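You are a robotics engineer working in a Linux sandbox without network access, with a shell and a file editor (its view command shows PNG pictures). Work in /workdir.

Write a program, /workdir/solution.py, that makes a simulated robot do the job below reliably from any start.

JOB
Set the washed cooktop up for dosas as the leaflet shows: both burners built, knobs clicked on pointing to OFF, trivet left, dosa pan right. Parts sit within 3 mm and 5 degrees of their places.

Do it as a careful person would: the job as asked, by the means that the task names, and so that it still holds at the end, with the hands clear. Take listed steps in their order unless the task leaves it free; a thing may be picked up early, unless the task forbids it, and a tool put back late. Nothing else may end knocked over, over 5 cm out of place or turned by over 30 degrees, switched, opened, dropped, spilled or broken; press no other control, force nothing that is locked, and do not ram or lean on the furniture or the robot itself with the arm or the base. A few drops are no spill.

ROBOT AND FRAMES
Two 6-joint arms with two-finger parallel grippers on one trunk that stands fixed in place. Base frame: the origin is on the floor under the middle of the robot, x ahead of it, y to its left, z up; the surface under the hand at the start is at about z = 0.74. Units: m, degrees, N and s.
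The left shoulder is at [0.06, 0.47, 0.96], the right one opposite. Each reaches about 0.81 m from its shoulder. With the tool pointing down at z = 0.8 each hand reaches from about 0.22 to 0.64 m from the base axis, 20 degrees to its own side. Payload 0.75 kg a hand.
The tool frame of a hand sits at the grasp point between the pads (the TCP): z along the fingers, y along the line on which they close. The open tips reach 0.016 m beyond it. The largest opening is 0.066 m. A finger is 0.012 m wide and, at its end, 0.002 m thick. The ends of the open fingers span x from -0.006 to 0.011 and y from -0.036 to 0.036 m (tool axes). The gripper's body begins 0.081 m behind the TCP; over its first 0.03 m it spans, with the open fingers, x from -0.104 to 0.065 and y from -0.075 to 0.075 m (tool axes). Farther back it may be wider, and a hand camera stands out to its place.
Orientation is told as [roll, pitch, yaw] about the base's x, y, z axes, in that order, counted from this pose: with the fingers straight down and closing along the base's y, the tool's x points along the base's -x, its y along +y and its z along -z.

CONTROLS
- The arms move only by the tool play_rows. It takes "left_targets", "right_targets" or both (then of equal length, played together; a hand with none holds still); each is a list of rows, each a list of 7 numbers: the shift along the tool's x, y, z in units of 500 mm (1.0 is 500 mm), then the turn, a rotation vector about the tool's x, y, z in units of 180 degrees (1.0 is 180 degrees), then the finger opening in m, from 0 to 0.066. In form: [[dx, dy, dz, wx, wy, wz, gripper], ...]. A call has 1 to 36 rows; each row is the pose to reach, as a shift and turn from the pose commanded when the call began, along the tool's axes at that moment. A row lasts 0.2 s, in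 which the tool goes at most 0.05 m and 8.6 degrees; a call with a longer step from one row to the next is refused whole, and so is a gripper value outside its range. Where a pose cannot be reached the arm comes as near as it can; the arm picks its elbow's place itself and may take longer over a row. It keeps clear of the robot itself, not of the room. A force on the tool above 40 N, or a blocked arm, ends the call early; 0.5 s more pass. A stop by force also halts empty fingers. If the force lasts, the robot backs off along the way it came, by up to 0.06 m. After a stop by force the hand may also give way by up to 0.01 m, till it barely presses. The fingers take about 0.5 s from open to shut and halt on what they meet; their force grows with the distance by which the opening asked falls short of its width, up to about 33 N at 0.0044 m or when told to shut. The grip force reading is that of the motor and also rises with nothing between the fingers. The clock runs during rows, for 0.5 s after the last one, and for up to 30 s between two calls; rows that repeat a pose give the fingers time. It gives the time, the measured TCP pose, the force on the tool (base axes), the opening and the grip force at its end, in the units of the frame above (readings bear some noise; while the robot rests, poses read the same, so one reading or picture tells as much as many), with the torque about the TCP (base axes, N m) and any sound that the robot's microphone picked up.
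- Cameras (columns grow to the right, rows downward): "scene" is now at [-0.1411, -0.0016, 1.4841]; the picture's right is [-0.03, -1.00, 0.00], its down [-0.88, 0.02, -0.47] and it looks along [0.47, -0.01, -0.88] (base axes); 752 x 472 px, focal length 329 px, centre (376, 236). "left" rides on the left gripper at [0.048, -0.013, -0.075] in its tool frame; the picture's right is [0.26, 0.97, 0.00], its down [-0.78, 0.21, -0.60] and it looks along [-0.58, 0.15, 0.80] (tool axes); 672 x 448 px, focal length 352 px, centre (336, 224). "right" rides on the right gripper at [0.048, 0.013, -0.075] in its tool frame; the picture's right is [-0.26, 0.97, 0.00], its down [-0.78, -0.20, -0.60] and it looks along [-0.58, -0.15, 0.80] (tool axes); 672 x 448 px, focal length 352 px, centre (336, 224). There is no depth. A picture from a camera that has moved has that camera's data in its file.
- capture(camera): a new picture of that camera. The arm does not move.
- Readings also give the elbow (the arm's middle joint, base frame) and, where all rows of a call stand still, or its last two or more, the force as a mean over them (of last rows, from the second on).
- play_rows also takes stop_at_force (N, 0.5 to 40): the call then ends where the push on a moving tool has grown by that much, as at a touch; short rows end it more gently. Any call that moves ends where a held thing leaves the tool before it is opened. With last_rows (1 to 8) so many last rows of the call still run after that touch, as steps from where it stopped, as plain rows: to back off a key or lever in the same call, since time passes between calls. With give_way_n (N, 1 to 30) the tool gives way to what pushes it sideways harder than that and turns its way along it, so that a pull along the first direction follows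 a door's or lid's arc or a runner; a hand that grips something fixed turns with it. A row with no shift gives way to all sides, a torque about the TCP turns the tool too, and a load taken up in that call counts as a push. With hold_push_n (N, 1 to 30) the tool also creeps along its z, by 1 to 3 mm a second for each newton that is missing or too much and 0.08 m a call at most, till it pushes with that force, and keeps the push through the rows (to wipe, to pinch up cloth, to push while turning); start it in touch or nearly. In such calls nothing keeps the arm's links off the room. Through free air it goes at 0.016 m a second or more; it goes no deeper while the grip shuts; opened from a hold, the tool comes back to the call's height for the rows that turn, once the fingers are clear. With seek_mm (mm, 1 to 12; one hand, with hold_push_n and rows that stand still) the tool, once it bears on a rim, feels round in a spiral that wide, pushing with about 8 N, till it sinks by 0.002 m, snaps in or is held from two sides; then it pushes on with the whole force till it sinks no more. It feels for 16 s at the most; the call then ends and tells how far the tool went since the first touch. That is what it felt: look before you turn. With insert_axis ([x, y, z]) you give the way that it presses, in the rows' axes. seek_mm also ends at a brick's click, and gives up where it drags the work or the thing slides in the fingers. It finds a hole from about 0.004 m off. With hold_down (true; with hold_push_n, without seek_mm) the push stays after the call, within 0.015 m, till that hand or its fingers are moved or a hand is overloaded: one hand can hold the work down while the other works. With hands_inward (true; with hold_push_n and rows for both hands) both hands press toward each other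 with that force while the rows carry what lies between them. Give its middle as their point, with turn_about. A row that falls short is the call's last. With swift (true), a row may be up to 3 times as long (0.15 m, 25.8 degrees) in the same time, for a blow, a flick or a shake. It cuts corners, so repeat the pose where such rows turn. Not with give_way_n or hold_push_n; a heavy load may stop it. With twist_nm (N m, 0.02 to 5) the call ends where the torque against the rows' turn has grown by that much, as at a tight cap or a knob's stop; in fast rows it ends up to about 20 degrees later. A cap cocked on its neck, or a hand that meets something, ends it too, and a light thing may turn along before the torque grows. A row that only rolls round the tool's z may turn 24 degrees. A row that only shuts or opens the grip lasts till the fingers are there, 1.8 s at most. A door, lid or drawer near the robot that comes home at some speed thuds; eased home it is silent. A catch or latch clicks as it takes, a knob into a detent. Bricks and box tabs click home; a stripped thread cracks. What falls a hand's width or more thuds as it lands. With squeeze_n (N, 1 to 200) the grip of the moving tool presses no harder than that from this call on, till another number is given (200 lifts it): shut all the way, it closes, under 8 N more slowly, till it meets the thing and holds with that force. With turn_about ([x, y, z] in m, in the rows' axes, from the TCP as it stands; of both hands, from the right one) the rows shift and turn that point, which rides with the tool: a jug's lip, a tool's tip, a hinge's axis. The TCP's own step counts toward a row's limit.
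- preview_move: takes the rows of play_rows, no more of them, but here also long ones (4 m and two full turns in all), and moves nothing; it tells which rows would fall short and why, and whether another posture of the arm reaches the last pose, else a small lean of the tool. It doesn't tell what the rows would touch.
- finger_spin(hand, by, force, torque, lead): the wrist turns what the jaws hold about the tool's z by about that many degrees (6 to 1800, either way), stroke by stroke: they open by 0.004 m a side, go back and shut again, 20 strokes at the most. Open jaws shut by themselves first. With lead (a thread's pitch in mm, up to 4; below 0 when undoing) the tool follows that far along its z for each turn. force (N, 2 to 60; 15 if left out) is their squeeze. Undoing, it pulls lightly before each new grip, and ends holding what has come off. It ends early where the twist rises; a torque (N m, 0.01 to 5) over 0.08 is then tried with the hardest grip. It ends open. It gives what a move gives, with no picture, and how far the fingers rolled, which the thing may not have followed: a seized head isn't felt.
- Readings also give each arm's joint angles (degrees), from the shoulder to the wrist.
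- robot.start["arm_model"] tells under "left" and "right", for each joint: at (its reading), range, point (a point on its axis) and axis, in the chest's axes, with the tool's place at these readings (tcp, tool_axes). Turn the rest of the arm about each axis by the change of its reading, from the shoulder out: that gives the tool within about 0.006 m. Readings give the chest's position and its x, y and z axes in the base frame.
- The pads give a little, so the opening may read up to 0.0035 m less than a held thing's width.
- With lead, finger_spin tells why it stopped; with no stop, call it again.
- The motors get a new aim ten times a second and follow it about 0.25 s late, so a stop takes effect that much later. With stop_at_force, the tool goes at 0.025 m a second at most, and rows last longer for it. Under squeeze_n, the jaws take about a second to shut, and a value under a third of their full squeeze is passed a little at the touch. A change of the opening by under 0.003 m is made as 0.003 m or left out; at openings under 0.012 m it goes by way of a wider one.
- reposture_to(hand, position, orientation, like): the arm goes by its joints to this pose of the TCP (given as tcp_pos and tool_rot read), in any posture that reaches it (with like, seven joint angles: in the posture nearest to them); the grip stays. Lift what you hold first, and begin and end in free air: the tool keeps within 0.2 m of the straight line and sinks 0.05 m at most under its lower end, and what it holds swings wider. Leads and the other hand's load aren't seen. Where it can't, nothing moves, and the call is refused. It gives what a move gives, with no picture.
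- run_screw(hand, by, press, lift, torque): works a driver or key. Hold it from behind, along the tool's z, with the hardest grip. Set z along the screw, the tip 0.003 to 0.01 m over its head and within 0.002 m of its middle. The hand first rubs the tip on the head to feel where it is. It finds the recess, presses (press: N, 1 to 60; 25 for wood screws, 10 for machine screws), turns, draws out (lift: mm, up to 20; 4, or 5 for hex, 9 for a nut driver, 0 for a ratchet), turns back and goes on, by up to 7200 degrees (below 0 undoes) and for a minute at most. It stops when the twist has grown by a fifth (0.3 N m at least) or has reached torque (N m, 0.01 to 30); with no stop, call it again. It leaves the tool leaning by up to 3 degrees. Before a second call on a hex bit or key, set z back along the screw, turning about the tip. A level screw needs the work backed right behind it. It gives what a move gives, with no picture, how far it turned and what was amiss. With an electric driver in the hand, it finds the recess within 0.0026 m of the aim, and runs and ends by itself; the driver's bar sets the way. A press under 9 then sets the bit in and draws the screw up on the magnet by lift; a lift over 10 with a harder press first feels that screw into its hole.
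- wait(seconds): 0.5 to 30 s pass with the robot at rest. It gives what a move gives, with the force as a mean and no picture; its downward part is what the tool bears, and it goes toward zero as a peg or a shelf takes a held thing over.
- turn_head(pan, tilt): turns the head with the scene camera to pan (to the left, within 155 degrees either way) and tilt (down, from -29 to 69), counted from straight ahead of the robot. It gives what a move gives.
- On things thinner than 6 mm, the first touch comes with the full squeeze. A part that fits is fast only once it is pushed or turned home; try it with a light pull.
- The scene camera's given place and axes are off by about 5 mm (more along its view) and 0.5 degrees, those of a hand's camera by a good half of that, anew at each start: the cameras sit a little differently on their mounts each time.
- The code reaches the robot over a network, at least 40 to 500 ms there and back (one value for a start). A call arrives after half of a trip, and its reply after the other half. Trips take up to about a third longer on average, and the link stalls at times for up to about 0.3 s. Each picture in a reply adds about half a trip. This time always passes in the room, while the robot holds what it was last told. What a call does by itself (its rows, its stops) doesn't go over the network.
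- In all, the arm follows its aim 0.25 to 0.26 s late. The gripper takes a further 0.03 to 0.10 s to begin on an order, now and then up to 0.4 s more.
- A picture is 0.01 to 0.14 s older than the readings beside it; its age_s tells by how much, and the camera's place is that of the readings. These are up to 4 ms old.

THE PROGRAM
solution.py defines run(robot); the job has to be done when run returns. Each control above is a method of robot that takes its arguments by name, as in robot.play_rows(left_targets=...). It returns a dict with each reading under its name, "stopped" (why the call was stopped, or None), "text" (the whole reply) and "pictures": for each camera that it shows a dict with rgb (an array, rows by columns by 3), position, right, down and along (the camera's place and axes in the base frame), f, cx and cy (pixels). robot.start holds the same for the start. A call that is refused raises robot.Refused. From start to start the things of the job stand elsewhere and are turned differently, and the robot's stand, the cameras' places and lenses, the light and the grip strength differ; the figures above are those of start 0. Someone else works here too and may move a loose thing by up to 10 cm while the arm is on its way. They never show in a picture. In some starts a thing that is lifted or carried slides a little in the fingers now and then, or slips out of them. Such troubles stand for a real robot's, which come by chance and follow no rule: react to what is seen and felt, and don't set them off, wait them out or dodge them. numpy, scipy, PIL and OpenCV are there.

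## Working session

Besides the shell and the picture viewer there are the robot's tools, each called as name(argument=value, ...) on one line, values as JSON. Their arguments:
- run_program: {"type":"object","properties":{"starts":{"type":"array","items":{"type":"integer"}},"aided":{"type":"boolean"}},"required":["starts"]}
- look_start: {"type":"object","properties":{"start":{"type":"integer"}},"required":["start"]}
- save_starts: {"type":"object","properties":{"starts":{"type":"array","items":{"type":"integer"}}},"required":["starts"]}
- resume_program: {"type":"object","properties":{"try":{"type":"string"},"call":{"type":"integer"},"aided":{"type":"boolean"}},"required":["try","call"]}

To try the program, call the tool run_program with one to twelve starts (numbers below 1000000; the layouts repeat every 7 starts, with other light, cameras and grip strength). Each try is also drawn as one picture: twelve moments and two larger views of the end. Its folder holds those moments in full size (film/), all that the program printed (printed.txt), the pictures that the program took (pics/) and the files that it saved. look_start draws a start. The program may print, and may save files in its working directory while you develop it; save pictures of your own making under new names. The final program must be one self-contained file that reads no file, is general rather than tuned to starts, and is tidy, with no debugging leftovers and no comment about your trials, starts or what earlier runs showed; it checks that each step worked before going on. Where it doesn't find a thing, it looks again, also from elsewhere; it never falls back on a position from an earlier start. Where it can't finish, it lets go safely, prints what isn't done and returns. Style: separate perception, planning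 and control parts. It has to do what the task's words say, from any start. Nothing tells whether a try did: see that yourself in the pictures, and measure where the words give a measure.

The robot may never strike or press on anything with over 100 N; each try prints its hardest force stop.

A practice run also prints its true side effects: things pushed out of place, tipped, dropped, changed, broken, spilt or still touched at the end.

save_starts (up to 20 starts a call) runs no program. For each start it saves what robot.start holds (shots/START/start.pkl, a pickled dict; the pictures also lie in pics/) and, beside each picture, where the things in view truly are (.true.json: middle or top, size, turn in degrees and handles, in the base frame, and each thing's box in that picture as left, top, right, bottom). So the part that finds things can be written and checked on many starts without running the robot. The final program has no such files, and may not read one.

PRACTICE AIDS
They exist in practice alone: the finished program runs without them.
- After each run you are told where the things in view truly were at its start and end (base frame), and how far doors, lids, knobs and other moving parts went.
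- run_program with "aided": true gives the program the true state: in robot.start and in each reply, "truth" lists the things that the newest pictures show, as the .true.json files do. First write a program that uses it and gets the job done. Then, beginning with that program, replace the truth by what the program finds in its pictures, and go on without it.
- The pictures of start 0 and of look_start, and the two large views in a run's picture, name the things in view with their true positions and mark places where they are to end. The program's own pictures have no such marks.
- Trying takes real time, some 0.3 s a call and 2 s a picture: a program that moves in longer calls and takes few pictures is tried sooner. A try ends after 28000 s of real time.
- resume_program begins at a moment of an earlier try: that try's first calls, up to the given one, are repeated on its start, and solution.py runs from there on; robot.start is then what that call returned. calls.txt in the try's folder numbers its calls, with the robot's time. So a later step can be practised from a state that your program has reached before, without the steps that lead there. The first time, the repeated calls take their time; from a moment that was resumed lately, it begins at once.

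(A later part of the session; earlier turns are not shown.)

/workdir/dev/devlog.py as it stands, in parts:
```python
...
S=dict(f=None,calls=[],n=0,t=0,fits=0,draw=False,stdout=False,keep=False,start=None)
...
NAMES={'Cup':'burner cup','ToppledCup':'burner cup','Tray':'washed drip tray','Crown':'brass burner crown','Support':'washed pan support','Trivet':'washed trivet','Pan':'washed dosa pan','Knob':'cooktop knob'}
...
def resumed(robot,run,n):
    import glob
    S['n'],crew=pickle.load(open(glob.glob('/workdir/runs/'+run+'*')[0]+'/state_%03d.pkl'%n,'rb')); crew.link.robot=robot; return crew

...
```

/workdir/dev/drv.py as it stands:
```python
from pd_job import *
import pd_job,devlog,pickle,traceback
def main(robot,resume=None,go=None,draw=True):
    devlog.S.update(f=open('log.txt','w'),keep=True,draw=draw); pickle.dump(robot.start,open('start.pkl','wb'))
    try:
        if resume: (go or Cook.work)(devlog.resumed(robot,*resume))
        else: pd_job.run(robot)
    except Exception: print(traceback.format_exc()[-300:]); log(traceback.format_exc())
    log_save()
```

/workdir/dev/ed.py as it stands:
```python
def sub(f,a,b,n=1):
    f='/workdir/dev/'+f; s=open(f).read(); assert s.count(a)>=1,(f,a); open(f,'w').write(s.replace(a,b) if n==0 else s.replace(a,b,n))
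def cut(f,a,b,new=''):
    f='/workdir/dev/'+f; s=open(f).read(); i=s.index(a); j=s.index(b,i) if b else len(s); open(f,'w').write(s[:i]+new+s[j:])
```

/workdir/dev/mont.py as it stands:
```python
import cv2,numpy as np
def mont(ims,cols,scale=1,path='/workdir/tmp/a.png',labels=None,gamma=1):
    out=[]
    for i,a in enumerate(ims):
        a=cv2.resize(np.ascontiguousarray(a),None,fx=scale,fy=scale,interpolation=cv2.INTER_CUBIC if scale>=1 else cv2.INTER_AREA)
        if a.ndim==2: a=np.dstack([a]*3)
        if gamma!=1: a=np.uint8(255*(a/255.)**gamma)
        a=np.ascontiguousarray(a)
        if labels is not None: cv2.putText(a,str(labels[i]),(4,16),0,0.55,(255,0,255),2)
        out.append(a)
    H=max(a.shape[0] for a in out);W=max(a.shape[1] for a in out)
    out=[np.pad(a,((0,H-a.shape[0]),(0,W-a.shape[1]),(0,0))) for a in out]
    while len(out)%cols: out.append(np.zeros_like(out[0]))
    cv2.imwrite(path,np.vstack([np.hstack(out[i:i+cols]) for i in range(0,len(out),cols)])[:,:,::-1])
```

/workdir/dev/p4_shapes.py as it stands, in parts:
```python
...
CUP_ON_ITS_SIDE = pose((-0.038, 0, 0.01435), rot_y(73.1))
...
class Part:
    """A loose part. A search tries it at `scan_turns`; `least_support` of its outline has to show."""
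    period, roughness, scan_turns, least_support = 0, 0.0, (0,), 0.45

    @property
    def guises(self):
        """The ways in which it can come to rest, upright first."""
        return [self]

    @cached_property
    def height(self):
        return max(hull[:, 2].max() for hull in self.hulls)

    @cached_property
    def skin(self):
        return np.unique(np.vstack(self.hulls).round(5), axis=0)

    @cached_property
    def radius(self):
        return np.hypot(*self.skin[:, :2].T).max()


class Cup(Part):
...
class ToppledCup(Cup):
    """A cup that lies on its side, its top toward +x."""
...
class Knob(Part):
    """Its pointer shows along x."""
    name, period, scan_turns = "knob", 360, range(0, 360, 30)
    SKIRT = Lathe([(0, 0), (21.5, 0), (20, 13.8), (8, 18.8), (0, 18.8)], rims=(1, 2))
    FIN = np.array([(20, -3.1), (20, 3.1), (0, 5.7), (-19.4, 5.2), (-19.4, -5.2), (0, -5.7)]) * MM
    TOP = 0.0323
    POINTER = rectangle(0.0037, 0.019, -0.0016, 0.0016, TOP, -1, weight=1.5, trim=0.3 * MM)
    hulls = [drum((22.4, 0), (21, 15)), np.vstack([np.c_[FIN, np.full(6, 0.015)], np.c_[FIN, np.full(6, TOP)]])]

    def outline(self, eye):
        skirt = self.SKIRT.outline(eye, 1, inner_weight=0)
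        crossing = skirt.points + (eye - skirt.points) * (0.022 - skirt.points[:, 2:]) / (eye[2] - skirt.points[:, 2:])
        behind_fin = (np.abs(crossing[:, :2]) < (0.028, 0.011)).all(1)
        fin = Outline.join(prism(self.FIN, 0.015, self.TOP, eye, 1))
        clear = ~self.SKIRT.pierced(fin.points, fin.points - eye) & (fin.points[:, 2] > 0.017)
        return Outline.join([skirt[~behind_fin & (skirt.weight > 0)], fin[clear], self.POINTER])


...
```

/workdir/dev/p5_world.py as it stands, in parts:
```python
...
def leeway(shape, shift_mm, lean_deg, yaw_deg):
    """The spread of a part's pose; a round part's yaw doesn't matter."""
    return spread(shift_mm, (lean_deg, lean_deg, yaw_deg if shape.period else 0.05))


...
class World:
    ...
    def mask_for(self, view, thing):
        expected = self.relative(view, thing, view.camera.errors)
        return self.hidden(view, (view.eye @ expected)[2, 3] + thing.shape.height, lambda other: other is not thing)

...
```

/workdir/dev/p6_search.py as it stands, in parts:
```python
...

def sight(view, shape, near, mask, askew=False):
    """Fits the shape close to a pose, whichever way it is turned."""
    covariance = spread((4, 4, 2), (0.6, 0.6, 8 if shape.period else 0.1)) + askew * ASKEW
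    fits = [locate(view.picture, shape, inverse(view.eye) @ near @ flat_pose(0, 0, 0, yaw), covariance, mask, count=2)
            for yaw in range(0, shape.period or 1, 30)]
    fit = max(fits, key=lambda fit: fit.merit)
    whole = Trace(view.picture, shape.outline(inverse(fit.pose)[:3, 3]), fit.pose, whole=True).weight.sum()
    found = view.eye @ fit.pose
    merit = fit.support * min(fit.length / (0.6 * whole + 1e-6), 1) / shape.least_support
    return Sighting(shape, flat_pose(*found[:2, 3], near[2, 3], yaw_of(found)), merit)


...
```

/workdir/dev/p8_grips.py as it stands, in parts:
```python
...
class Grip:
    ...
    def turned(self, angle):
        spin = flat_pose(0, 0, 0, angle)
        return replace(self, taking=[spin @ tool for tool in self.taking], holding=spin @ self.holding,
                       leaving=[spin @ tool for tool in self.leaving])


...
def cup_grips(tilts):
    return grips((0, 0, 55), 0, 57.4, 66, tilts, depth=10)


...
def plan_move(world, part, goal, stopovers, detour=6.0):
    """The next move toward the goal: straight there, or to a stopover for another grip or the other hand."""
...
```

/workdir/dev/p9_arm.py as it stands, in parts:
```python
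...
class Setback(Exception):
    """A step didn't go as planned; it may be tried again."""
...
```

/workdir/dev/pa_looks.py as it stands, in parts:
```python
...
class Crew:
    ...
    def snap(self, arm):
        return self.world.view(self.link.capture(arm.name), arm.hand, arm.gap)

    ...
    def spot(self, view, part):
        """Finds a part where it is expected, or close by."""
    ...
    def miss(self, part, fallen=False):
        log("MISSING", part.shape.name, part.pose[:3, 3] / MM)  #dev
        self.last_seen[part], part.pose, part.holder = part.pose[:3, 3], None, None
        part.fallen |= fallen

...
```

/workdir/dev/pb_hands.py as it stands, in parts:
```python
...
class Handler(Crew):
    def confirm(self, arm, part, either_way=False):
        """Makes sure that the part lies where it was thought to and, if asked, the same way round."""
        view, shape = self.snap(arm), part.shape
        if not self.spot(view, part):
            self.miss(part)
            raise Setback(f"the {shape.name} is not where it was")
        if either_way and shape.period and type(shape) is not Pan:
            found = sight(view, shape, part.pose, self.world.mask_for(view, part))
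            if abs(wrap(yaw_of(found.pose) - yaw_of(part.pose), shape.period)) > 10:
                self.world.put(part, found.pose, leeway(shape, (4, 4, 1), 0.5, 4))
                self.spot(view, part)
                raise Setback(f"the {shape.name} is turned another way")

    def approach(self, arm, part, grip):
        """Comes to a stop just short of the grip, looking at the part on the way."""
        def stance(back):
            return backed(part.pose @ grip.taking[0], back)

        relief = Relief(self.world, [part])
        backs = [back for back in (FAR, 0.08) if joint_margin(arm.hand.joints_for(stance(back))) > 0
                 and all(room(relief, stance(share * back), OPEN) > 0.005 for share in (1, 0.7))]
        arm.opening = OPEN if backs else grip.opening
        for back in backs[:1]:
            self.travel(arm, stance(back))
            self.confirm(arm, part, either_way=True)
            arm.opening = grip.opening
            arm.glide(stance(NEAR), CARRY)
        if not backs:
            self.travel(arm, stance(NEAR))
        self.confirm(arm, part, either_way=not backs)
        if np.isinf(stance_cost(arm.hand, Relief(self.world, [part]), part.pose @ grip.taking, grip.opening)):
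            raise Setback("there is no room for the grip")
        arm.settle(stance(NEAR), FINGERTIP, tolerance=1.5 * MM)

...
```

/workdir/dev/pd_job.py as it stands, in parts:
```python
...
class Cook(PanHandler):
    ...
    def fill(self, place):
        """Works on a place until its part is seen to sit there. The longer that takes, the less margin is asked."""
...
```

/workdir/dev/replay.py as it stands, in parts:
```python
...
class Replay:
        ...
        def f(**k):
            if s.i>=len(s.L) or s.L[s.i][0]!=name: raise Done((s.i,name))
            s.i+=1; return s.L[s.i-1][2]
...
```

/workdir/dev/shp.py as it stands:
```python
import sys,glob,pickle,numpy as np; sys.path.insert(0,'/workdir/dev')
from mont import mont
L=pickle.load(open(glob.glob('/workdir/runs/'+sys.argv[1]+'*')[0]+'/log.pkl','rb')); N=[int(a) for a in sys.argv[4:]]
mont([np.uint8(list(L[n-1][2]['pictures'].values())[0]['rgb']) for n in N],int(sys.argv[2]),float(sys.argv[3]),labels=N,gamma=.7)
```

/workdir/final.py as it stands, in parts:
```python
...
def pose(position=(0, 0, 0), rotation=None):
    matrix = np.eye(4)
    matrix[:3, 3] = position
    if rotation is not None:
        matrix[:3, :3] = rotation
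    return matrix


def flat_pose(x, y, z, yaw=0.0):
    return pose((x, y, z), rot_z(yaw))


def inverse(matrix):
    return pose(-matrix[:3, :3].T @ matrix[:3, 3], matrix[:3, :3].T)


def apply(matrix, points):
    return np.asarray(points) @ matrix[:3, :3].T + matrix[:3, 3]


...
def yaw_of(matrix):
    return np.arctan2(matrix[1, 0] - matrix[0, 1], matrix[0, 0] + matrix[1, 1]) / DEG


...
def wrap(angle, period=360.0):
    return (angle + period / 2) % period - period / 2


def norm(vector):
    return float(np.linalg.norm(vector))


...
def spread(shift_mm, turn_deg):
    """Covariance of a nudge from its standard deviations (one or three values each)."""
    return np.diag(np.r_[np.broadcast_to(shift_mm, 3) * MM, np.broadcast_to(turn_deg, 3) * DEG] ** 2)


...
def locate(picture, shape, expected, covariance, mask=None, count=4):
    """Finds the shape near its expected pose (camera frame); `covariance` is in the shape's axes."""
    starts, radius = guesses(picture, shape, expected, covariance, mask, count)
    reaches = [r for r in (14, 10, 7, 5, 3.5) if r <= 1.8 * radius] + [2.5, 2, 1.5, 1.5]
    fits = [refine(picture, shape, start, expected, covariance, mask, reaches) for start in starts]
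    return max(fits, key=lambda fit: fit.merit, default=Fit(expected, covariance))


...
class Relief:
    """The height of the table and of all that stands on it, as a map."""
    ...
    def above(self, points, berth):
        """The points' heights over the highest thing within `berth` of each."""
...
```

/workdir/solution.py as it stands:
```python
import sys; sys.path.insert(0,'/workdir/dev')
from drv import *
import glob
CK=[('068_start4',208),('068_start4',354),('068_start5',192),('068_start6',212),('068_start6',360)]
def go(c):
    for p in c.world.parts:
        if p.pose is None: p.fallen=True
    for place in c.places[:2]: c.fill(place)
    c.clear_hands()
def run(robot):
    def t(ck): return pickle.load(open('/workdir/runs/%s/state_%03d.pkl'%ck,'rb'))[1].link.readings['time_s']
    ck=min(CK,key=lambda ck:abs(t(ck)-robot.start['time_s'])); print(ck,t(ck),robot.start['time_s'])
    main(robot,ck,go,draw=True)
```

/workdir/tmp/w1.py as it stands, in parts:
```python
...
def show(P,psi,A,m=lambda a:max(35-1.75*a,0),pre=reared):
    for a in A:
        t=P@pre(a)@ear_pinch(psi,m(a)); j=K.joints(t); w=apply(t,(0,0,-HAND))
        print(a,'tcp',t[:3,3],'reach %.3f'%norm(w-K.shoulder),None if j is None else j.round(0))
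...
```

```bash
cd /workdir; grep -v "short\|settle" runs/069_start4/log.txt | cut -c1-220 | head -120
```

```text
[356 1053s]   fit left cooktop  OK sup 0.839 len 81 sur 0.278 [-0.14 -0.06 -0.17 -0.01  0.02 -0.01] sd [0.2  0.38 0.64 0.09 0.14 0.07]
[356 1053s]   sighting burner cup [342.83 196.85 742.61] 0.588 0.849
[356 1053s]   sighting burner cup [370.95 207.68 742.61] 0.533 0.704
[356 1053s]   sighting burner cup [210.81 -26.53 742.61] 0.511 0.705
[356 1053s]   sighting burner cup [355.41  -8.23 742.61] 0.434 0.588
[356 1053s]   sighting burner cup [342.8   -0.28 742.61] 0.788 1.77
[356 1053s]   sighting burner cup [341.97 201.29 742.61] 0.531 0.894
[356 1053s]   sighting burner cup [191.38 -17.55 742.61] 0.529 0.692
[356 1053s]   sighting burner cup [252.71 179.52 742.61] 0.462 0.715
[356 1053s]   fit left burner cup  OK sup 0.788 len 171 sur 0.485 [ 0.03  0.09  0.65 -0.   -0.11 -0.21] sd [0.16 0.23 0.66 0.42 0.24 0.27]
[356 1053s] found ToppledCup [342.89  -0.3  743.19] -112 0.0943 1.77 False
[356 1053s]   sighting burner cup [342.67 199.75 742.6 ] 0.588 0.989
[356 1053s]   sighting burner cup [368.17 203.39 742.6 ] 0.532 0.803
[356 1053s]   sighting burner cup [210.3  -26.28 742.6 ] 0.512 0.756
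[356 1053s]   sighting burner cup [343.18 202.29 742.6 ] 0.544 1.75
[356 1053s]   sighting burner cup [199.7  -16.77 742.6 ] 0.533 0.844
[356 1053s]   sighting burner cup [248.06 178.16 742.6 ] 0.462 0.744
[356 1053s]   fit left burner cup  OK sup 0.788 len 125 sur 1.82 [ 0.31  1.38  5.52 -0.52  7.35  0.58] sd [0.81 2.05 0.67 4.54 0.76 1.41]
[356 1053s] found ToppledCup [341.85 202.08 748.21] 103 7.69 1.75 True
[356 1053s] ===== left burner cup left  tilt 43.1 30 w 57.4 cost 6.75 goal [ -0.  135.  -69.9] -50
[358 1066s]   fit left burner cup  OK sup 0.803 len 256 sur 0.995 [-0.56  0.83  0.22  0.07  0.35 -0.11] sd [0.25 2.05 0.15 4.54 0.25 1.39]
[360 1070s]   fit left burner cup  OK sup 0.764 len 230 sur 0.998 [-0.42  0.28  0.18 -0.   -0.03 -0.03] sd [0.14 2.05 0.1  4.54 0.21 1.39]
[361 1073s] TRUTH before ToppledCup [345. 200. 772.] z [733. 812.] yaw -131 tilt 81 | est-true [-4.45  5.48  6.78] dyaw -126 lean 8
[362 1076s] at grip [ 3.59 -0.64  1.68  0.2   0.09 -0.03] dz -3.86
[363 1078s] gap 56.3 32.4
[363 1078s] aside [ 0.  0. 12.]
[365 1082s]   fit left burner cup held OK sup 0.787 len 188 sur 0.48 [ 0.36  0.61 -0.45 -0.02 -0.43 -0.29] sd [0.21 0.23 0.06 0.22 0.21 3.59]
[365 1082s] gap 56.3 in hand [-3.68 -0.2  -0.79 -0.17 -0.34 -0.42] [-0.6, -0.8, -4.2]
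[365 1082s] INHAND lifted true [-10.84  -0.28  14.53] est [-8.94  0.09 20.97]
[365 1082s] TRUTH lifted Cup [342. 201. 809.] z [769. 849.] yaw -128 tilt 80 | est-true [-3.27  1.91  1.21] dyaw 0 lean 80
[368 1097s]   fit left cooktop  OK sup 0.935 len 129 sur 0.909 [ 0.24 -0.34  0.3  -0.05 -0.04 -0.01] sd [0.4  0.14 0.34 0.15 0.15 0.16]
[368 1097s]   fit left burner cup held OK sup 0.818 len 188 sur 0.831 [-0.08  0.38  0.47  0.32  0.16 -0.03] sd [0.18 0.21 0.06 0.19 0.18 3.62]
[368 1097s] gap 56.3 in hand [-3.75  0.17 -0.33  0.15 -0.19 -0.45] [3.2, -1.0, -3.4]
[370 1100s]   fit left cooktop  OK sup 0.924 len 118 sur 1.03 [ 0.13 -0.22  0.17 -0.02 -0.02 -0.01] sd [0.41 0.17 0.34 0.15 0.14 0.16]
[370 1100s]   fit left burner cup held OK sup 0.817 len 187 sur 0.237 [-0.08 -0.06 -0.03 -0.03  0.06  0.  ] sd [0.17 0.2  0.06 0.18 0.16 3.63]
[370 1100s] INHAND hover true [-8.14  0.86 14.98] est [-8.73 -0.03 20.6 ]
[370 1100s] TRUTH hover Cup [634. 134. 836.] z [799. 872.] yaw 119 tilt 0 | est-true [-2.31  4.34  1.6 ] dyaw 0 lean 0.198
[371 1104s] down [-0.2   0.03 -0.17] [-0.25  0.13  0.25] [-4.1, 1.2, -1.8]
[373 1105s] INHAND down true [-8.44  1.   14.55] est [-8.73 -0.03 20.6 ]
[373 1105s] TRUTH down Cup [634. 135. 801.] z [764. 837.] yaw 119 tilt 0 | est-true [-1.89  4.03  1.4 ] dyaw 0 lean 0.189
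[377 1114s]   fit left cooktop  OK sup 0.687 len 275 sur 0.846 [ 0.08  0.37 -0.17  0.02 -0.01  0.01] sd [0.36 0.08 0.28 0.11 0.13 0.14]
[377 1114s]   fit left burner cup  OK sup 0.859 len 221 sur 0.254 [-0.33 -0.32  0.07 -0.09 -0.06 -0.  ] sd [0.4  0.41 0.21 0.36 0.36 0.16]
[377 1114s] MISFIT left burner cup [-0.45  0.05  0.06] lean 0.103 yaw 0
[377 1114s] TRUTH left Cup [635. 135. 800.] z [764. 837.] yaw 119 tilt 0 | est-true [-3.15  4.06  2.6 ] dyaw 0 lean 0.127
[377 1114s] ===== right burner cup right  tilt 39.8 35 w 57.4 cost 6.81 goal [  -0.  -135.   -69.9] 30
[380 1126s]   fit right burner cup  OK sup 0.842 len 234 sur 1.33 [ 0.31 -0.37 -0.81 -0.02  0.13  0.01] sd [0.15 0.22 0.26 0.43 0.17 0.21]
[382 1130s]   fit right burner cup  OK sup 0.774 len 312 sur 1.46 [-0.44 -0.1  -0.43 -0.01  0.15  0.02] sd [0.07 0.2  0.11 0.43 0.11 0.16]
[383 1133s] TRUTH before ToppledCup [345.   2. 764.] z [721. 808.] yaw -26 tilt 73 | est-true [-2.26 -2.43  8.87] dyaw -86.4 lean 0.113
[384 1136s] at grip [-1.74  0.26  0.94 -0.05 -0.16 -0.54] dz -1.81
[385 1138s] gap 56.9 32.7
[385 1138s] aside [ 0.  0. 12.]
[387 1141s]   fit right burner cup held OK sup 0.681 len 270 sur 0.412 [-1.18  0.17  0.32 -0.23  0.85 -0.06] sd [0.12 0.05 0.05 0.06 0.08 3.53]
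[387 1141s] gap 56.9 in hand [-3.31  0.22  0.09  0.05  1.01 -0.54] [1.2, 1.7, -2.7]
[387 1141s] INHAND lifted true [17.25 -0.86 13.48] est [17.09  0.19 19.76]
[387 1141s] TRUTH lifted Cup [346.   2. 803.] z [760. 847.] yaw -26 tilt 73 | est-true [-0.79  0.99  3.71] dyaw 0 lean 74.2
[390 1156s]   fit right cooktop  OK sup 0.902 len 96 sur 0.707 [-0.02  0.3  -0.13 -0.03  0.04 -0.04] sd [0.41 0.12 0.12 0.05 0.1  0.15]
[390 1156s]   fit right burner cup held OK sup 0.673 len 270 sur 0.978 [ 0.35 -0.52 -0.16 -0.47 -0.31  0.02] sd [0.13 0.06 0.05 0.06 0.1  3.57]
[390 1156s] gap 56.9 in hand [-2.97 -0.29 -0.08 -0.42  0.7  -0.52] [-7.6, -5.0, -4.0]
[392 1159s]   fit right cooktop  OK sup 0.672 len 122 sur 0.713 [-0.12 -0.09 -0.09  0.01  0.02 -0.02] sd [0.39 0.11 0.13 0.05 0.08 0.14]
[392 1159s]   fit right burner cup held OK sup 0.623 len 270 sur 0.455 [ 0.17 -0.08 -0.03 -0.09 -0.11  0.  ] sd [0.14 0.07 0.05 0.07 0.1  3.58]
[392 1159s] INHAND hover true [16.16 -4.34 12.01] est [17.01 -0.05 20.05]
[392 1159s] TRUTH hover Cup [ 634. -135.  836.] z [799. 872.] yaw 124 tilt 0 | est-true [-1.11  3.34  1.86] dyaw 0 lean 0.3
[394 1165s] down [0.67 0.61 0.48] [-0.03 -0.03  0.03] [4.7, 3.9, 0.3]
[396 1167s] INHAND down true [16.42 -4.43 11.99] est [17.01 -0.05 20.05]
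[396 1167s] TRUTH down Cup [ 636. -134.  801.] z [763. 839.] yaw 124 tilt 2 | est-true [-0.95  3.58  2.04] dyaw 0 lean 0.369
[400 1179s]   fit right cooktop  OK sup 0.703 len 296 sur 0.869 [ 0.24  0.09  0.5   0.05 -0.03 -0.02] sd [0.37 0.08 0.27 0.1  0.13 0.14]
[400 1179s]   fit right burner cup  OK sup 0.827 len 220 sur 0.318 [-0.31  0.17 -0.11 -0.04  0.14 -0.  ] sd [0.4  0.41 0.21 0.36 0.36 0.16]
[400 1179s] MISFIT right burner cup [-0.35 -0.   -0.1 ] lean 0.14 yaw 0
[400 1179s] TRUTH left Cup [ 635. -135.  800.] z [764. 837.] yaw 124 tilt 0 | est-true [-0.79  3.98  2.4 ] dyaw 0 lean 0.168
```

resume_program(try="068_start6", call=360, aided=true)

```text
start 6: the program ran to its end; ended at 1339 s after 99 calls; force stops 0; side effects: none; picture: runs/070_start6/film.png
truly, at the start (base frame, m): burner cup middle [0.317, 0.074, 0.776], turned -100.0 degrees; washed drip tray middle [0.285, 0.223, 0.747], turned -89.0 degrees; brass burner crown middle [0.335, -0.155, 0.748], turned -97.0 degrees; washed pan support middle [0.674, 0.35, 0.755], turned -76.0 degrees; burner cup middle [0.337, -0.024, 0.776], turned -91.0 degrees; washed drip tray middle [0.31, -0.475, 0.747], turned -91.0 degrees; brass burner crown middle [0.25, -0.068, 0.748], turned -85.0 degrees; washed pan support middle [0.378, 0.457, 0.755], turned -51.0 degrees; washed trivet middle [0.244, -0.286, 0.745], turned -89.0 degrees; washed dosa pan middle [0.652, -0.515, 0.753], turned 23.0 degrees; cooktop knob middle [0.232, 0.055, 0.756], turned -71.0 degrees; cooktop knob middle [0.241, -0.171, 0.756], turned -179.0 degrees
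truly, at the end (base frame, m): burner cup middle [0.585, 0.085, 0.8], turned 5.0 degrees; washed drip tray middle [0.288, 0.282, 0.747], turned -92.0 degrees; brass burner crown middle [0.338, -0.161, 0.748], turned -96.0 degrees; washed pan support middle [0.674, 0.35, 0.755], turned -76.0 degrees; burner cup middle [0.585, -0.185, 0.8], turned -25.0 degrees; washed drip tray middle [0.31, -0.475, 0.747], turned -91.0 degrees; brass burner crown middle [0.236, -0.068, 0.748], turned -89.0 degrees; washed pan support middle [0.378, 0.457, 0.755], turned -51.0 degrees; washed trivet middle [0.244, -0.286, 0.745], turned -89.0 degrees; washed dosa pan middle [0.652, -0.515, 0.753], turned 23.0 degrees; cooktop knob middle [0.234, 0.037, 0.756], turned -67.0 degrees; cooktop knob middle [0.242, -0.167, 0.756], turned -179.0 degrees
('068_start6', 360) 1027.8 1027.9
```

resume_program(try="068_start5", call=192, aided=true)

```text
start 5: the program ran to its end; ended at 524 s after 2 calls; force stops 0; side effects: none; picture: runs/071_start5/film.png
truly, at the start (base frame, m): burner cup middle [0.348, 0.085, 0.776], turned -108.0 degrees; washed drip tray middle [0.288, 0.23, 0.747], turned -90.0 degrees; brass burner crown middle [0.341, -0.128, 0.748], turned -126.0 degrees; washed pan support middle [0.613, 0.321, 0.755], turned -93.0 degrees; burner cup middle [0.327, -0.003, 0.776], turned -108.0 degrees; washed drip tray middle [0.299, -0.509, 0.747], turned -105.0 degrees; brass burner crown middle [0.226, -0.068, 0.748], turned -88.0 degrees; washed pan support middle [0.345, 0.455, 0.755], turned -40.0 degrees; washed trivet middle [0.281, -0.291, 0.745], turned -87.0 degrees; washed dosa pan middle [0.624, -0.47, 0.753], turned -6.0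 degrees; cooktop knob middle [0.219, 0.051, 0.756], turned -21.0 degrees; cooktop knob middle [0.247, -0.145, 0.756], turned 176.0 degrees
truly, at the end (base frame, m): burner cup middle [0.347, 0.131, 0.765], turned -29.0 degrees; washed drip tray middle [0.271, 0.252, 0.747], turned -82.0 degrees; brass burner crown middle [0.324, -0.084, 0.748], turned -127.0 degrees; washed pan support middle [0.613, 0.321, 0.755], turned -93.0 degrees; burner cup middle [0.327, -0.005, 0.776], turned -108.0 degrees; washed drip tray middle [0.299, -0.509, 0.747], turned -105.0 degrees; brass burner crown middle [0.227, -0.066, 0.748], turned -87.0 degrees; washed pan support middle [0.345, 0.455, 0.755], turned -40.0 degrees; washed trivet middle [0.281, -0.291, 0.745], turned -87.0 degrees; washed dosa pan middle [0.624, -0.47, 0.753], turned -6.0 degrees; cooktop knob middle [0.22, 0.052, 0.756], turned -20.0 degrees; cooktop knob middle [0.248, -0.14, 0.756], turned 177.0 degrees
('068_start5', 192) 518.4 518.6
y", line 8, in go
    for place in c.places[:2]: c.fill(place)
                               ~~~~~~^^^^^^^
  File "/workdir/dev/pd_job.py", line 152, in fill
    raise Impasse(f"the {place.name} doesn't come to sit in its place")
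p9_arm.Impasse: the left burner cup doesn't come to sit in its place
```

```bash
cd /workdir; for r in runs/070* runs/071*; do echo $r; grep "found\|=====\|SETBACK\|MISS\|Trace\|Error" $r/log.txt | cut -c1-200; done; grep -B12 -A3 "MISSING" runs/068_start5/log.txt | grep -v "short\|settle\|sighting" | grep "BAD\|MISSING\|TRUTH\|found\|WIDER" | cut -c1-200 | head -50
```

```text
runs/070_start6
[362 1033s] found ToppledCup [333.73 -66.01 741.1 ] -102 0.11 1.68 False
[373 1120s] MISSING drip tray [284.67 223.42 742.55]
[373 1120s] found Tray [288.35 281.74 742.38] 0.000147 0.0735 2.11 False
[373 1120s] found ToppledCup [252.88  76.99 742.28] 155 0.0329 1.72 False
[373 1120s] ===== left burner cup left  tilt 16.1 80 w 57.4 cost 12.4 goal [-148.   -0.    0.] 0
[392 1184s] ===== left burner cup left  tilt 30 30 w 57.4 cost 2.45 goal [  0.  135.  -69.9] 10
[416 1234s] ===== right burner cup right  tilt 30.3 60 w 57.4 cost 13.3 goal [-148.    0.    0.] 0
[436 1282s] ===== right burner cup right  tilt 15 15 w 57.4 cost 1.01 goal [   0.  -135.   -69.9] 50
runs/071_start5
[194 524s] found ToppledCup [348.12 134.03 741.75] 92.7 0.147 1.58 False
[194 524s] SETBACK no grip on the burner cup is in reach
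[194 524s] SETBACK no grip on the burner cup is in reach
[194 524s] SETBACK no grip on the burner cup is in reach
[194 524s] SETBACK no grip on the burner cup is in reach
[194 524s] SETBACK no grip on the burner cup is in reach
[194 524s] SETBACK no grip on the burner cup is in reach
[194 524s] SETBACK no grip on the burner cup is in reach
[194 524s] SETBACK no grip on the burner cup is in reach
[194 524s] SETBACK no grip on the burner cup is in reach
[194 524s] SETBACK no grip on the burner cup is in reach
[194 524s] SETBACK no grip on the burner cup is in reach
[194 524s] SETBACK no grip on the burner cup is in reach
[194 524s] Traceback (most recent call last):
[37 116s] TRUTH before Knob [ 247. -145.  756.] z [740. 772.] yaw 266 tilt 0 | est-true [-0.83  0.07  2.28] dyaw 0.735 lean 0.0327
[41 124s] TRUTH lifted Knob [ 248. -141.  797.] z [781. 814.] yaw 266 tilt 1 | est-true [0.78 0.04 3.58] dyaw 1.87 lean 1.9
[44 133s] MISSING knob [ 250.1  -142.14  743.99]
[53 157s] TRUTH before Knob [219.  51. 756.] z [740. 772.] yaw 69 tilt 0 | est-true [0.58 0.23 3.17] dyaw 0.0926 lean 0.202
[57 165s] TRUTH lifted Knob [220.  51. 794.] z [778. 810.] yaw 70 tilt 0 | est-true [ 0.78 -0.13  3.12] dyaw -0.681 lean 1.2
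[60 173s] MISSING knob [221.02  49.65 741.99]
[66 192s] found knob [221.28  52.09 742.77] 69.7 1.6
[71 208s]   fit right burner crown  BAD sup 0.0232 len 508 sur 0.247 [ 0.02 -0.11  0.03 -0.01 -0.    0.  ] sd [0.41 0.28 0.38 0.27 0.25 0.19]
[71 208s]   fit right burner crown  BAD sup 0.0826 len 459 sur 2.83 [22.2  11.71  0.54 -0.1   0.08 -0.  ] sd [0.8  0.2  0.6  0.75 0.68 0.2 ]
[71 208s] MISSING burner crown [ 341.99 -129.13  740.9 ]
[77 221s] TRUTH before Crown [327. -62. 748.] z [740. 756.] yaw -127 tilt 0 | est-true [1.07 0.94 0.24] dyaw 0 lean 0.591
[81 229s] TRUTH lifted Crown [330. -72. 787.] z [779. 795.] yaw -127 tilt 0 | est-true [ 0.08 -0.3   1.18] dyaw 0 lean 0.673
[84 238s] MISSING burner crown [330.09 -71.86 743.33]
[93 259s] TRUTH before Knob [ 249. -141.  756.] z [740. 772.] yaw 267 tilt 0 | est-true [-0.32 -0.25  2.68] dyaw -0.21 lean 0.101
[97 267s] TRUTH lifted Knob [ 248. -140.  797.] z [781. 813.] yaw 267 tilt 0 | est-true [ 1.5  -0.25  4.13] dyaw 0.998 lean 0.984
[100 276s] MISSING knob [ 250.18 -140.14  743.38]
[114 320s] TRUTH before Crown [330. -73. 748.] z [740. 756.] yaw -126 tilt 0 | est-true [-0.03 -0.22  0.08] dyaw 0 lean 0.644
[118 328s] TRUTH lifted Crown [330. -74. 787.] z [778. 795.] yaw -127 tilt 0 | est-true [-0.38 -0.22  0.07] dyaw 0 lean 0.787
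[121 336s] MISSING burner crown [329.67 -76.43 744.73]
[130 356s] TRUTH before Crown [226. -68. 748.] z [740. 756.] yaw -88 tilt 0 | est-true [-0.13 -0.46  1.71] dyaw 0 lean 0.202
[134 364s] TRUTH lifted Crown [227. -66. 788.] z [780. 796.] yaw -87 tilt 0 | est-true [ 0.01 -1.89  1.04] dyaw 0 lean 1.5
[137 373s] MISSING burner crown [227.42 -67.15 742.84]
[146 395s] TRUTH before Knob [ 249. -139.  756.] z [740. 772.] yaw 267 tilt 0 | est-true [-0.42 -0.7   2.62] dyaw -0.197 lean 0.0332
[150 403s] TRUTH lifted Knob [ 248. -140.  795.] z [779. 811.] yaw 267 tilt 0 | est-true [ 0.72 -0.08  4.08] dyaw 0.352 lean 2.29
[153 412s] MISSING knob [ 247.18 -141.41  743.53]
[158 425s] found knob [ 247.21 -141.34  743.11] -92.8 1.86
[161 438s]   fit left knob  BAD sup 0.406 len 119 sur 0.529 [ 0.24 -0.24  0.16  0.09 -0.05  0.32] sd [0.31 0.12 0.68 0.43 0.47 0.99]
[161 438s]   fit left knob  BAD sup 0.464 len 120 sur 1.3 [ 0.34 -0.23 -0.19  0.83 -0.38 -6.88] sd [0.4  0.12 0.9  0.67 0.82 1.3 ]
[161 438s] MISSING knob [221.28  51.65 742.22]
[166 453s] TRUTH before Cup [327.  -3. 776.] z [740. 813.] yaw -108 tilt 0 | est-true [ 0.46 -1.06  2.8 ] dyaw 0 lean 0.143
[170 461s] TRUTH lifted Cup [327.  -3. 815.] z [779. 852.] yaw -108 tilt 0 | est-true [ 0.44 -0.6   1.99] dyaw 0 lean 0.224
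[173 470s] MISSING burner cup [328.25  -2.27 744.31]
[183 500s] TRUTH before Cup [348.  85. 776.] z [740. 813.] yaw -108 tilt 0 | est-true [ 0.86 -1.49  2.33] dyaw 0 lean 0.123
[187 508s] TRUTH lifted Cup [339.  84. 816.] z [779. 853.] yaw -107 tilt 1 | est-true [ 0.21 -1.15  1.76] dyaw 0 lean 0.809
[190 516s] MISSING burner cup [339.37  83.3  741.78]
```

```bash
cd /workdir; grep -v "short\|settle\|sighting" runs/068_start5/log.txt | awk -F'[][ ]' '($2>=45 && $2<=52)||($2>=64 && $2<=66)||($2>=103&&$2<=110)||($2>=158&&$2<=163)' | cut -c1-200; python3 dev/shp.py 068_start5 2 1 107 161
```

```text
[47 138s] CHECKPOINT 47
[49 146s]   fit right cooktop  OK sup 0.796 len 93 sur 0.875 [-0.45  0.28 -0.12  0.09  0.04 -0.03] sd [0.41 0.3  0.66 0.13 0.13 0.1 ]
[49 146s]   fit right knob  OK sup 0.845 len 75 sur 0.312 [-0.01  0.02  0.46 -0.06 -0.01 -0.03] sd [0.28 0.18 1.16 0.32 0.36 0.73]
[49 146s] found knob [ 248.27 -141.75  743.14] -92.9 1.88
[51 154s]   fit right knob  OK sup 0.651 len 174 sur 2.19 [ 2.17 -0.64 -0.06 -0.11 -0.2  -0.27] sd [0.14 0.19 0.37 0.29 0.24 0.43]
[66 192s]   fit left cooktop  OK sup 0.783 len 47 sur 1.21 [-0.15  1.41 -0.74  0.15  0.    0.03] sd [0.51 0.41 0.74 0.14 0.14 0.12]
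[66 192s]   fit left knob  OK sup 0.72 len 76 sur 0.101 [-0.01 -0.01 -0.11  0.03 -0.01  0.12] sd [0.31 0.27 1.32 0.35 0.38 0.84]
[66 192s] found knob [221.28  52.09 742.77] 69.7 1.6
[103 281s] CHECKPOINT 103
[105 289s]   fit right cooktop  OK sup 0.787 len 94 sur 0.74 [-0.37 -0.08 -0.12  0.02  0.02 -0.03] sd [0.36 0.29 0.6  0.12 0.12 0.09]
[105 289s]   fit right knob  OK sup 0.845 len 75 sur 0.324 [-0.04  0.02  0.5  -0.02 -0.02 -0.05] sd [0.28 0.18 1.16 0.32 0.37 0.71]
[105 289s] found knob [ 248.99 -139.91  742.93] -93 1.88
[108 302s]   fit left knob  OK sup 0.509 len 143 sur 1.05 [ 0.49 -0.7  -0.47 -0.13  0.05 -0.12] sd [0.22 0.2  0.47 0.31 0.28 0.67]
[108 302s]   fit left knob  OK sup 0.55 len 138 sur 0.439 [ 0.03 -0.05  0.11  0.01 -0.21 -0.6 ] sd [0.23 0.17 0.44 0.48 0.49 1.17]
[158 425s]   fit right cooktop  OK sup 0.795 len 96 sur 0.777 [-0.39  0.24 -0.15  0.05  0.02 -0.01] sd [0.36 0.28 0.57 0.11 0.12 0.09]
[158 425s]   fit right knob  OK sup 0.835 len 76 sur 0.385 [-0.03  0.04  0.51 -0.09  0.02 -0.03] sd [0.28 0.19 1.17 0.32 0.36 0.74]
[158 425s] found knob [ 247.21 -141.34  743.11] -92.8 1.86
[161 438s]   fit left knob  BAD sup 0.406 len 119 sur 0.529 [ 0.24 -0.24  0.16  0.09 -0.05  0.32] sd [0.31 0.12 0.68 0.43 0.47 0.99]
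[161 438s]   fit left knob  BAD sup 0.464 len 120 sur 1.3 [ 0.34 -0.23 -0.19  0.83 -0.38 -6.88] sd [0.4  0.12 0.9  0.67 0.82 1.3 ]
[161 438s] MISSING knob [221.28  51.65 742.22]Traceback (most recent call last):
  File "/workdir/dev/shp.py", line 4, in <module>
    mont([np.uint8(list(L[n-1][2]['pictures'].values())[0]['rgb']) for n in N],int(sys.argv[2]),float(sys.argv[3]),labels=N,gamma=.7)
                   ~~~~~~~~~~~~~~~~~~~~~~~~~~~~~~~~~~~~^^^
IndexError: list index out of range
```

```bash
cd /workdir; python3 dev/shp.py 068_start5 2 1 108 161 51 66; cat dev/replay.py; cat tmp/kn1.py
```

```text
import pickle,glob,sys,numpy as np
class Done(Exception): pass
class Replay:
    "answers calls with the logged replies of a run"
    class Refused(Exception): pass
    def __init__(s,run):
        d=glob.glob('/workdir/runs/'+run+'*')[0]; s.L=pickle.load(open(d+'/log.pkl','rb')); s.i=0
        import os
        s.start=pickle.load(open(d+'/start.pkl','rb')) if os.path.exists(d+'/start.pkl') else pickle.load(open('/workdir/shots/%s/start.pkl'%d.split('start')[-1],'rb'))
    def __getattr__(s,name):
        def f(**k):
            if s.i>=len(s.L) or s.L[s.i][0]!=name: raise Done((s.i,name))
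            s.i+=1; return s.L[s.i-1][2]
        return f
import sys; sys.path.insert(0,'/workdir/dev')
from pd_job import *
import devlog,pickle,viz,cv2,pa_looks
from replay import *
run,n0,upto=sys.argv[1],int(sys.argv[2]),int(sys.argv[3])
R=Replay(run); R.i=n0
c=devlog.resumed(R,run,n0); c.link.readings=[l[2] for l in R.L[:n0] if 'left_tcp_pos' in l[2]][-1]
items=[]
import p5_world
def lf(world,view,thing,expected,fit,mask,good):
    if devlog.S['n']==upto: items.append((thing.shape,fit.pose,mask)); global pic; pic=view.picture; print(thing.shape.name,fit.support,fit.pose[:3,3]*1000)
p5_world.log_fit=lf
R.L=R.L[:upto]
try: c.work()
except Done: pass
print(c.world.cooktop.pose[:3,3]*1000,yaw_of(c.world.cooktop.pose))
for t in devlog.S['truth']: print(t)
a=viz.overlay(pic,items,2,showmask=False); cv2.imwrite('tmp/a.png',a[:,:,::-1])
```

View /workdir/tmp/a.png

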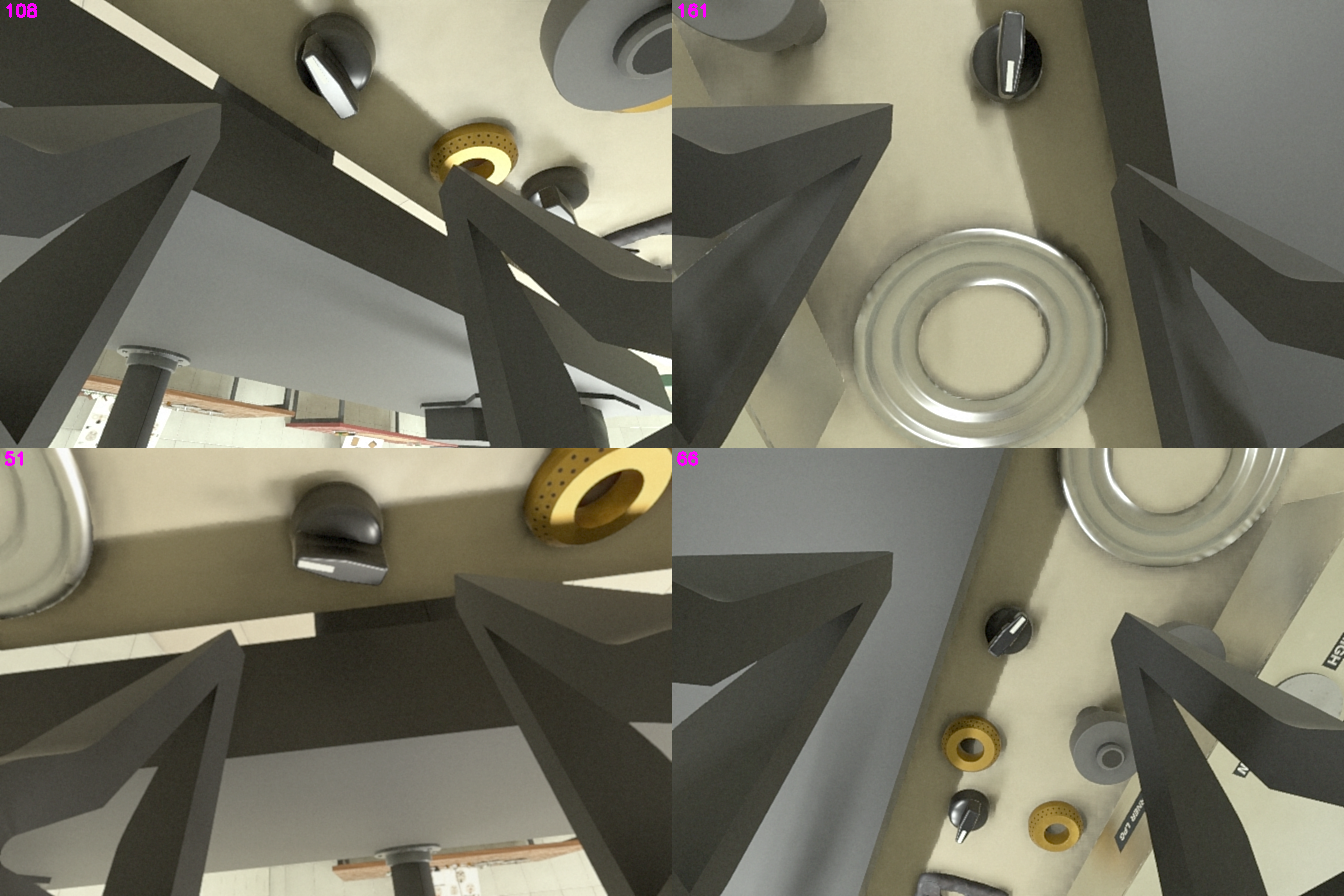

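```bash
cd /workdir; cat > tmp/flip.py <<'E'
import sys; sys.path.insert(0,'/workdir/dev')
from pd_job import *
import devlog,pickle,glob,pb_hands
from replay import *
def conf(self,arm,part,either_way=False):
    view,shape=self.snap(arm),part.shape
    ok=self.spot(view,part)
    if shape.period==360:
        T=[t for t in devlog.S['truth'] if t['name']==devlog.NAMES[type(shape).__name__]]
        if T:
            t=min(T,key=lambda t:norm(part.pose[:3,3]-t['centre'])); yaw=t['yaw']+(90 if type(shape) is Knob else 0)
            mask=self.world.mask_for(view,part); cov=spread((4,4,2),(.6,.6,8))
            F=[locate(view.picture,shape,inverse(view.eye)@flat_pose(*part.pose[:3,3],yaw+a),cov,mask,count=2).merit for a in (0,180,90,270)]
            print(run,devlog.S['n'],shape.name,'far ' if either_way else 'near',ok,'est err %.0f'%wrap(yaw_of(part.pose)-yaw),'true %.2f margins'%F[0],np.round(F[0]-np.array(F[1:]),2),flush=True)
    if not ok: self.miss(part); raise Setback('x')
    if either_way and shape.period and type(shape) is not Pan:
        found = sight(view, shape, part.pose, self.world.mask_for(view, part))
        if abs(wrap(yaw_of(found.pose) - yaw_of(part.pose), shape.period)) > 10:
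            self.world.put(part, found.pose, leeway(shape, (4, 4, 1), 0.5, 4)); self.spot(view, part); raise Setback('y')
pb_hands.Handler.confirm=conf
for run in sys.argv[1:]:
  R=Replay(run)
  N=sorted(int(f[-7:-4]) for f in glob.glob('/workdir/runs/%s/state_*.pkl'%run))
  for n0 in N:
    R.i=n0; c=devlog.resumed(R,run,n0); c.link.readings=[l[2] for l in R.L[:n0] if 'left_tcp_pos' in l[2]][-1]
    todo=[p for p in c.places if p.part not in c.seated]
    if todo and todo[0].kind in (Knob,Trivet):
        try: c.fill(todo[0])
        except (Done,Impasse): pass
E
nproc; ls runs | grep "^06[346]" | xargs -P 8 -n 1 python3 tmp/flip.py 2>&1 | sort -k3,4 | cut -c1-120 > tmp/flip.txt; wc -l tmp/flip.txt; awk '{print}' tmp/flip.txt | grep -c knob; python3 - <<'E'
import re,numpy as np
L=[l for l in open('/workdir/tmp/flip.txt') if 'margins' in l]
for k in ('knob far','knob near','trivet far','trivet near'):
    M=[l for l in L if k in l]; m=np.array([[float(x) for x in l.split('[')[1].split(']')[0].split()] for l in M])
    print(k,len(M),'180:',np.sort(m[:,0]).round(2),'\n 90:',np.sort(m[:,1:].min(1))[:8], 'wrong est',sum(abs(float(l.split('err')[1].split()[0]))>20 for l in M))
E
```

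```text
2
462 tmp/flip.txt
38
knob far 19 180: [0.22 0.23 0.25 0.27 0.28 0.28 0.28 0.28 0.3  0.31 0.31 0.32 0.32 0.32
 0.32 0.32 0.33 0.35 0.37] 
 90: [0.24 0.28 0.32 0.33 0.33 0.34 0.34 0.35] wrong est 0
knob near 19 180: [0.22 0.22 0.22 0.23 0.24 0.24 0.26 0.27 0.28 0.28 0.29 0.29 0.29 0.29
 0.3  0.31 0.33 0.35 0.35] 
 90: [0.26 0.27 0.33 0.33 0.36 0.36 0.37 0.38] wrong est 0
trivet far 9 180: [0.05 0.06 0.06 0.07 0.07 0.09 0.1  0.1  0.13] 
 90: [0.12 0.15 0.17 0.18 0.19 0.19 0.21 0.22] wrong est 0
trivet near 9 180: [0.01 0.04 0.05 0.05 0.06 0.06 0.06 0.07 0.07] 
 90: [0.12 0.2  0.21 0.21 0.22 0.23 0.24 0.24] wrong est 0
```

```bash
cd /workdir/dev; python3 - <<'E'
from ed import *
sub('p4_shapes.py','''    """A loose part. A search tries it at `scan_turns`; `least_support` of its outline has to show."""
    period, roughness, scan_turns, least_support = 0, 0.0, (0,), 0.45
''','''    """A loose part. A search tries it at `scan_turns`; `least_support` of its outline has to show.
    Once it has been found, another turn of it has to fit better by `least_lead` to be believed."""
    period, roughness, scan_turns, least_support, least_lead = 0, 0.0, (0,), 0.45, 0.025
''')
sub('p4_shapes.py','''    """Its pointer shows along x."""
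    name, period, scan_turns = "knob", 360, range(0, 360, 30)''','''    """Its pointer shows along x; glare on the fin can hide it."""
    name, period, scan_turns, least_lead = "knob", 360, range(0, 360, 30), 0.1''')
sub('p6_search.py','''def sight(view, shape, near, mask, askew=False):
    """Fits the shape close to a pose, whichever way it is turned."""''','''def sight(view, shape, near, mask, askew=False, head_start=0.0):
    """Fits the shape close to a pose, whichever way it is turned; the pose's own turn gets the head start."""''')
sub('p6_search.py','fit = max(fits, key=lambda fit: fit.merit)','fit = max(fits, key=lambda fit: fit.merit + head_start * (fit is fits[0]))')
sub('pb_hands.py','''    def confirm(self, arm, part, either_way=False):
        """Makes sure that the part lies where it was thought to and, if asked, the same way round."""''','''    def confirm(self, arm, part):
        """Makes sure that the part lies where it was thought to, and the same way round."""''')
sub('pb_hands.py','''        if either_way and shape.period and type(shape) is not Pan:
            found = sight(view, shape, part.pose, self.world.mask_for(view, part))''','''        if shape.period == 360:
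            found = sight(view, shape, part.pose, self.world.mask_for(view, part), head_start=shape.least_lead)''')
sub('pb_hands.py','abs(wrap(yaw_of(found.pose) - yaw_of(part.pose), shape.period)) > 10','abs(wrap(yaw_of(found.pose) - yaw_of(part.pose))) > 20')
sub('pb_hands.py','self.confirm(arm, part, either_way=True)','self.confirm(arm, part)')
sub('pb_hands.py','self.confirm(arm, part, either_way=not backs)','self.confirm(arm, part)')
E
cd ..; grep -h "turned another" runs/0[456]*/log.txt | sort | uniq -c | head -20
cat > tmp/topl.py <<'E'
import sys; sys.path.insert(0,'/workdir/dev')
from pd_job import *
import devlog,pickle,glob,p8_grips,time
rolls=eval(sys.argv[1])
GRIPS[ToppledCup]=[replace(grip, taking=[CUP_ON_ITS_SIDE @ flat_pose(0, 0, 0, roll) @ grip.holding],cost=((tilt - 50) / 25) ** 2 + (roll / 15) ** 2) for tilt in range(30, 86, 5) for grip in cup_grips([tilt]) for roll in rolls]
rng=np.random.default_rng(1); tot=bad=0
for run in ('066_start21','066_start30','066_start31','066_start32','066_start33','066_start20','066_start36'):
    n0=sorted(int(f[-7:-4]) for f in glob.glob('/workdir/runs/%s/state_*.pkl'%run))[0]
    c=devlog.resumed(None,run,n0); w=c.world
    for part in [p for p in w.parts if type(p.shape) is Cup]:
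        old=part.pose; rel=Relief(w,[part]); k=0
        while k<6:
            P=flat_pose(*(old[:2,3]+rng.normal(0,.035,2)),w.table_height,rng.uniform(0,360)); s=ToppledCup()
            if rel.above(apply(P,s.skin),0).min()<-0.003: continue
            k+=1; part.shape,part.pose=s,P; t=time.time()
            m=plan_move(w,part,w.cooktop.pose@c.places[0].seat,[w.cooktop.pose@flat_pose(c.STOPOVER_X,0,0)]); tot+=1
            if m is None: bad+=1; print(run,(inverse(w.cooktop.pose)@P)[:2,3]/MM,round(yaw_of(P)))
        part.shape,part.pose=Cup(),old
print(bad,tot,time.time()-t)
E
python3 tmp/topl.py "range(-30,31,15)" > tmp/o1 & python3 tmp/topl.py "range(-45,46,15)" > tmp/o2; wait; cat tmp/o1 tmp/o2
```

```text
      1     raise Setback(f"the {shape.name} is turned another way")
      1 [195 522s] SETBACK the knob is turned another way
      1 p9_arm.Setback: the dosa pan is turned another way
066_start31 [-245.44   35.98] 52
066_start31 [-304.43   48.75] 8
066_start33 [-275.79  115.09] -30
066_start33 [-246.18  135.94] 58
066_start36 [-261.78  100.44] -164
5 84 1.192457914352417
066_start31 [-245.44   35.98] 52
066_start31 [-304.43   48.75] 8
066_start33 [-275.79  115.09] -30
066_start33 [-246.18  135.94] 58
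066_start36 [-261.78  100.44] -164
5 84 1.1615514755249023
```

```bash
cd /workdir; cp dev/solution_dev.py solution.py; cat solution.py; cat tmp/end.py dev/ls_
```

```text
import sys; sys.path.insert(0,'/workdir/dev')
from drv import *
def run(robot): main(robot,draw=False)
"true misfits at the end of aided runs"
import pickle,sys,glob,numpy as np,re
for run in sys.argv[1:]:
  for d in sorted(glob.glob('/workdir/runs/'+run+'*'),key=lambda d:int(d.split('start')[1])):
    L=pickle.load(open(d+'/log.pkl','rb')); st=int(d.split('start')[1]); cx,cy=(635,0) if st%7 in (2,4) else (585,-50)
    last={}
    for n,k,r in L:
        for t in r.get('truth',[]):
            c=np.array(t['centre'])*1000
            if c[2]>790 and t['name']!='leaflet': last[t['name'],c[1]>cy]=t
    out=[]
    for (name,left),t in sorted(last.items()):
        c=np.array(t['centre'])*1000; g=np.array([cx-(166 if 'knob' in name else 0),cy+(135 if left else -135)]); e=np.hypot(*(c[:2]-g))
        z={'cup':800,'tray':830,'crown':838,'knob':853,'support':850,'trivet':866,'pan':879}[name.split()[-1]]
        if e<30 and (e>1.9 or abs(c[2]-z)>1.1 or t['tilt']>1): out.append('%s%s(%d,%d,%d t%d)'%('L' if left else 'R',name.split()[-1],*np.rint(c[:2]-g),round(c[2]-z),t['tilt']))
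    print(st,len(L),'calls',L[-1][2].get('time_s'),'s',*out,open(d+'/printed.txt').read().strip()[-60:].replace('The cooktop is set up for dosas.','ok'))
#!/bin/bash
# ls_ RUN : setbacks and repeats per try
for d in /workdir/runs/$1*; do echo "== $(basename $d): $(grep -c '=====' $d/log.txt) moves: $(grep -h MISFIT $d/log.txt | awk '{k=$4" "$5" "$6; sub(/\[.*/,"",k); n[k]++; if(!(k in o)){o[k]=++i; nm[i]=k}} END{for(j=1;j<=i;j++) if(n[nm[j]]>1+(nm[j]~/trivet|tray/)) printf "%s x%d; ",nm[j],n[nm[j]]; print ""}' | sed 's/drip //g; s/pan sup/sup/g')"; grep -h "SETBACK\|MISSING\|STOP\|WIDER\|REFUSED\|thud\|Error" $d/log.txt | cut -c1-${3:-120} | head -${2:-8}; done
```

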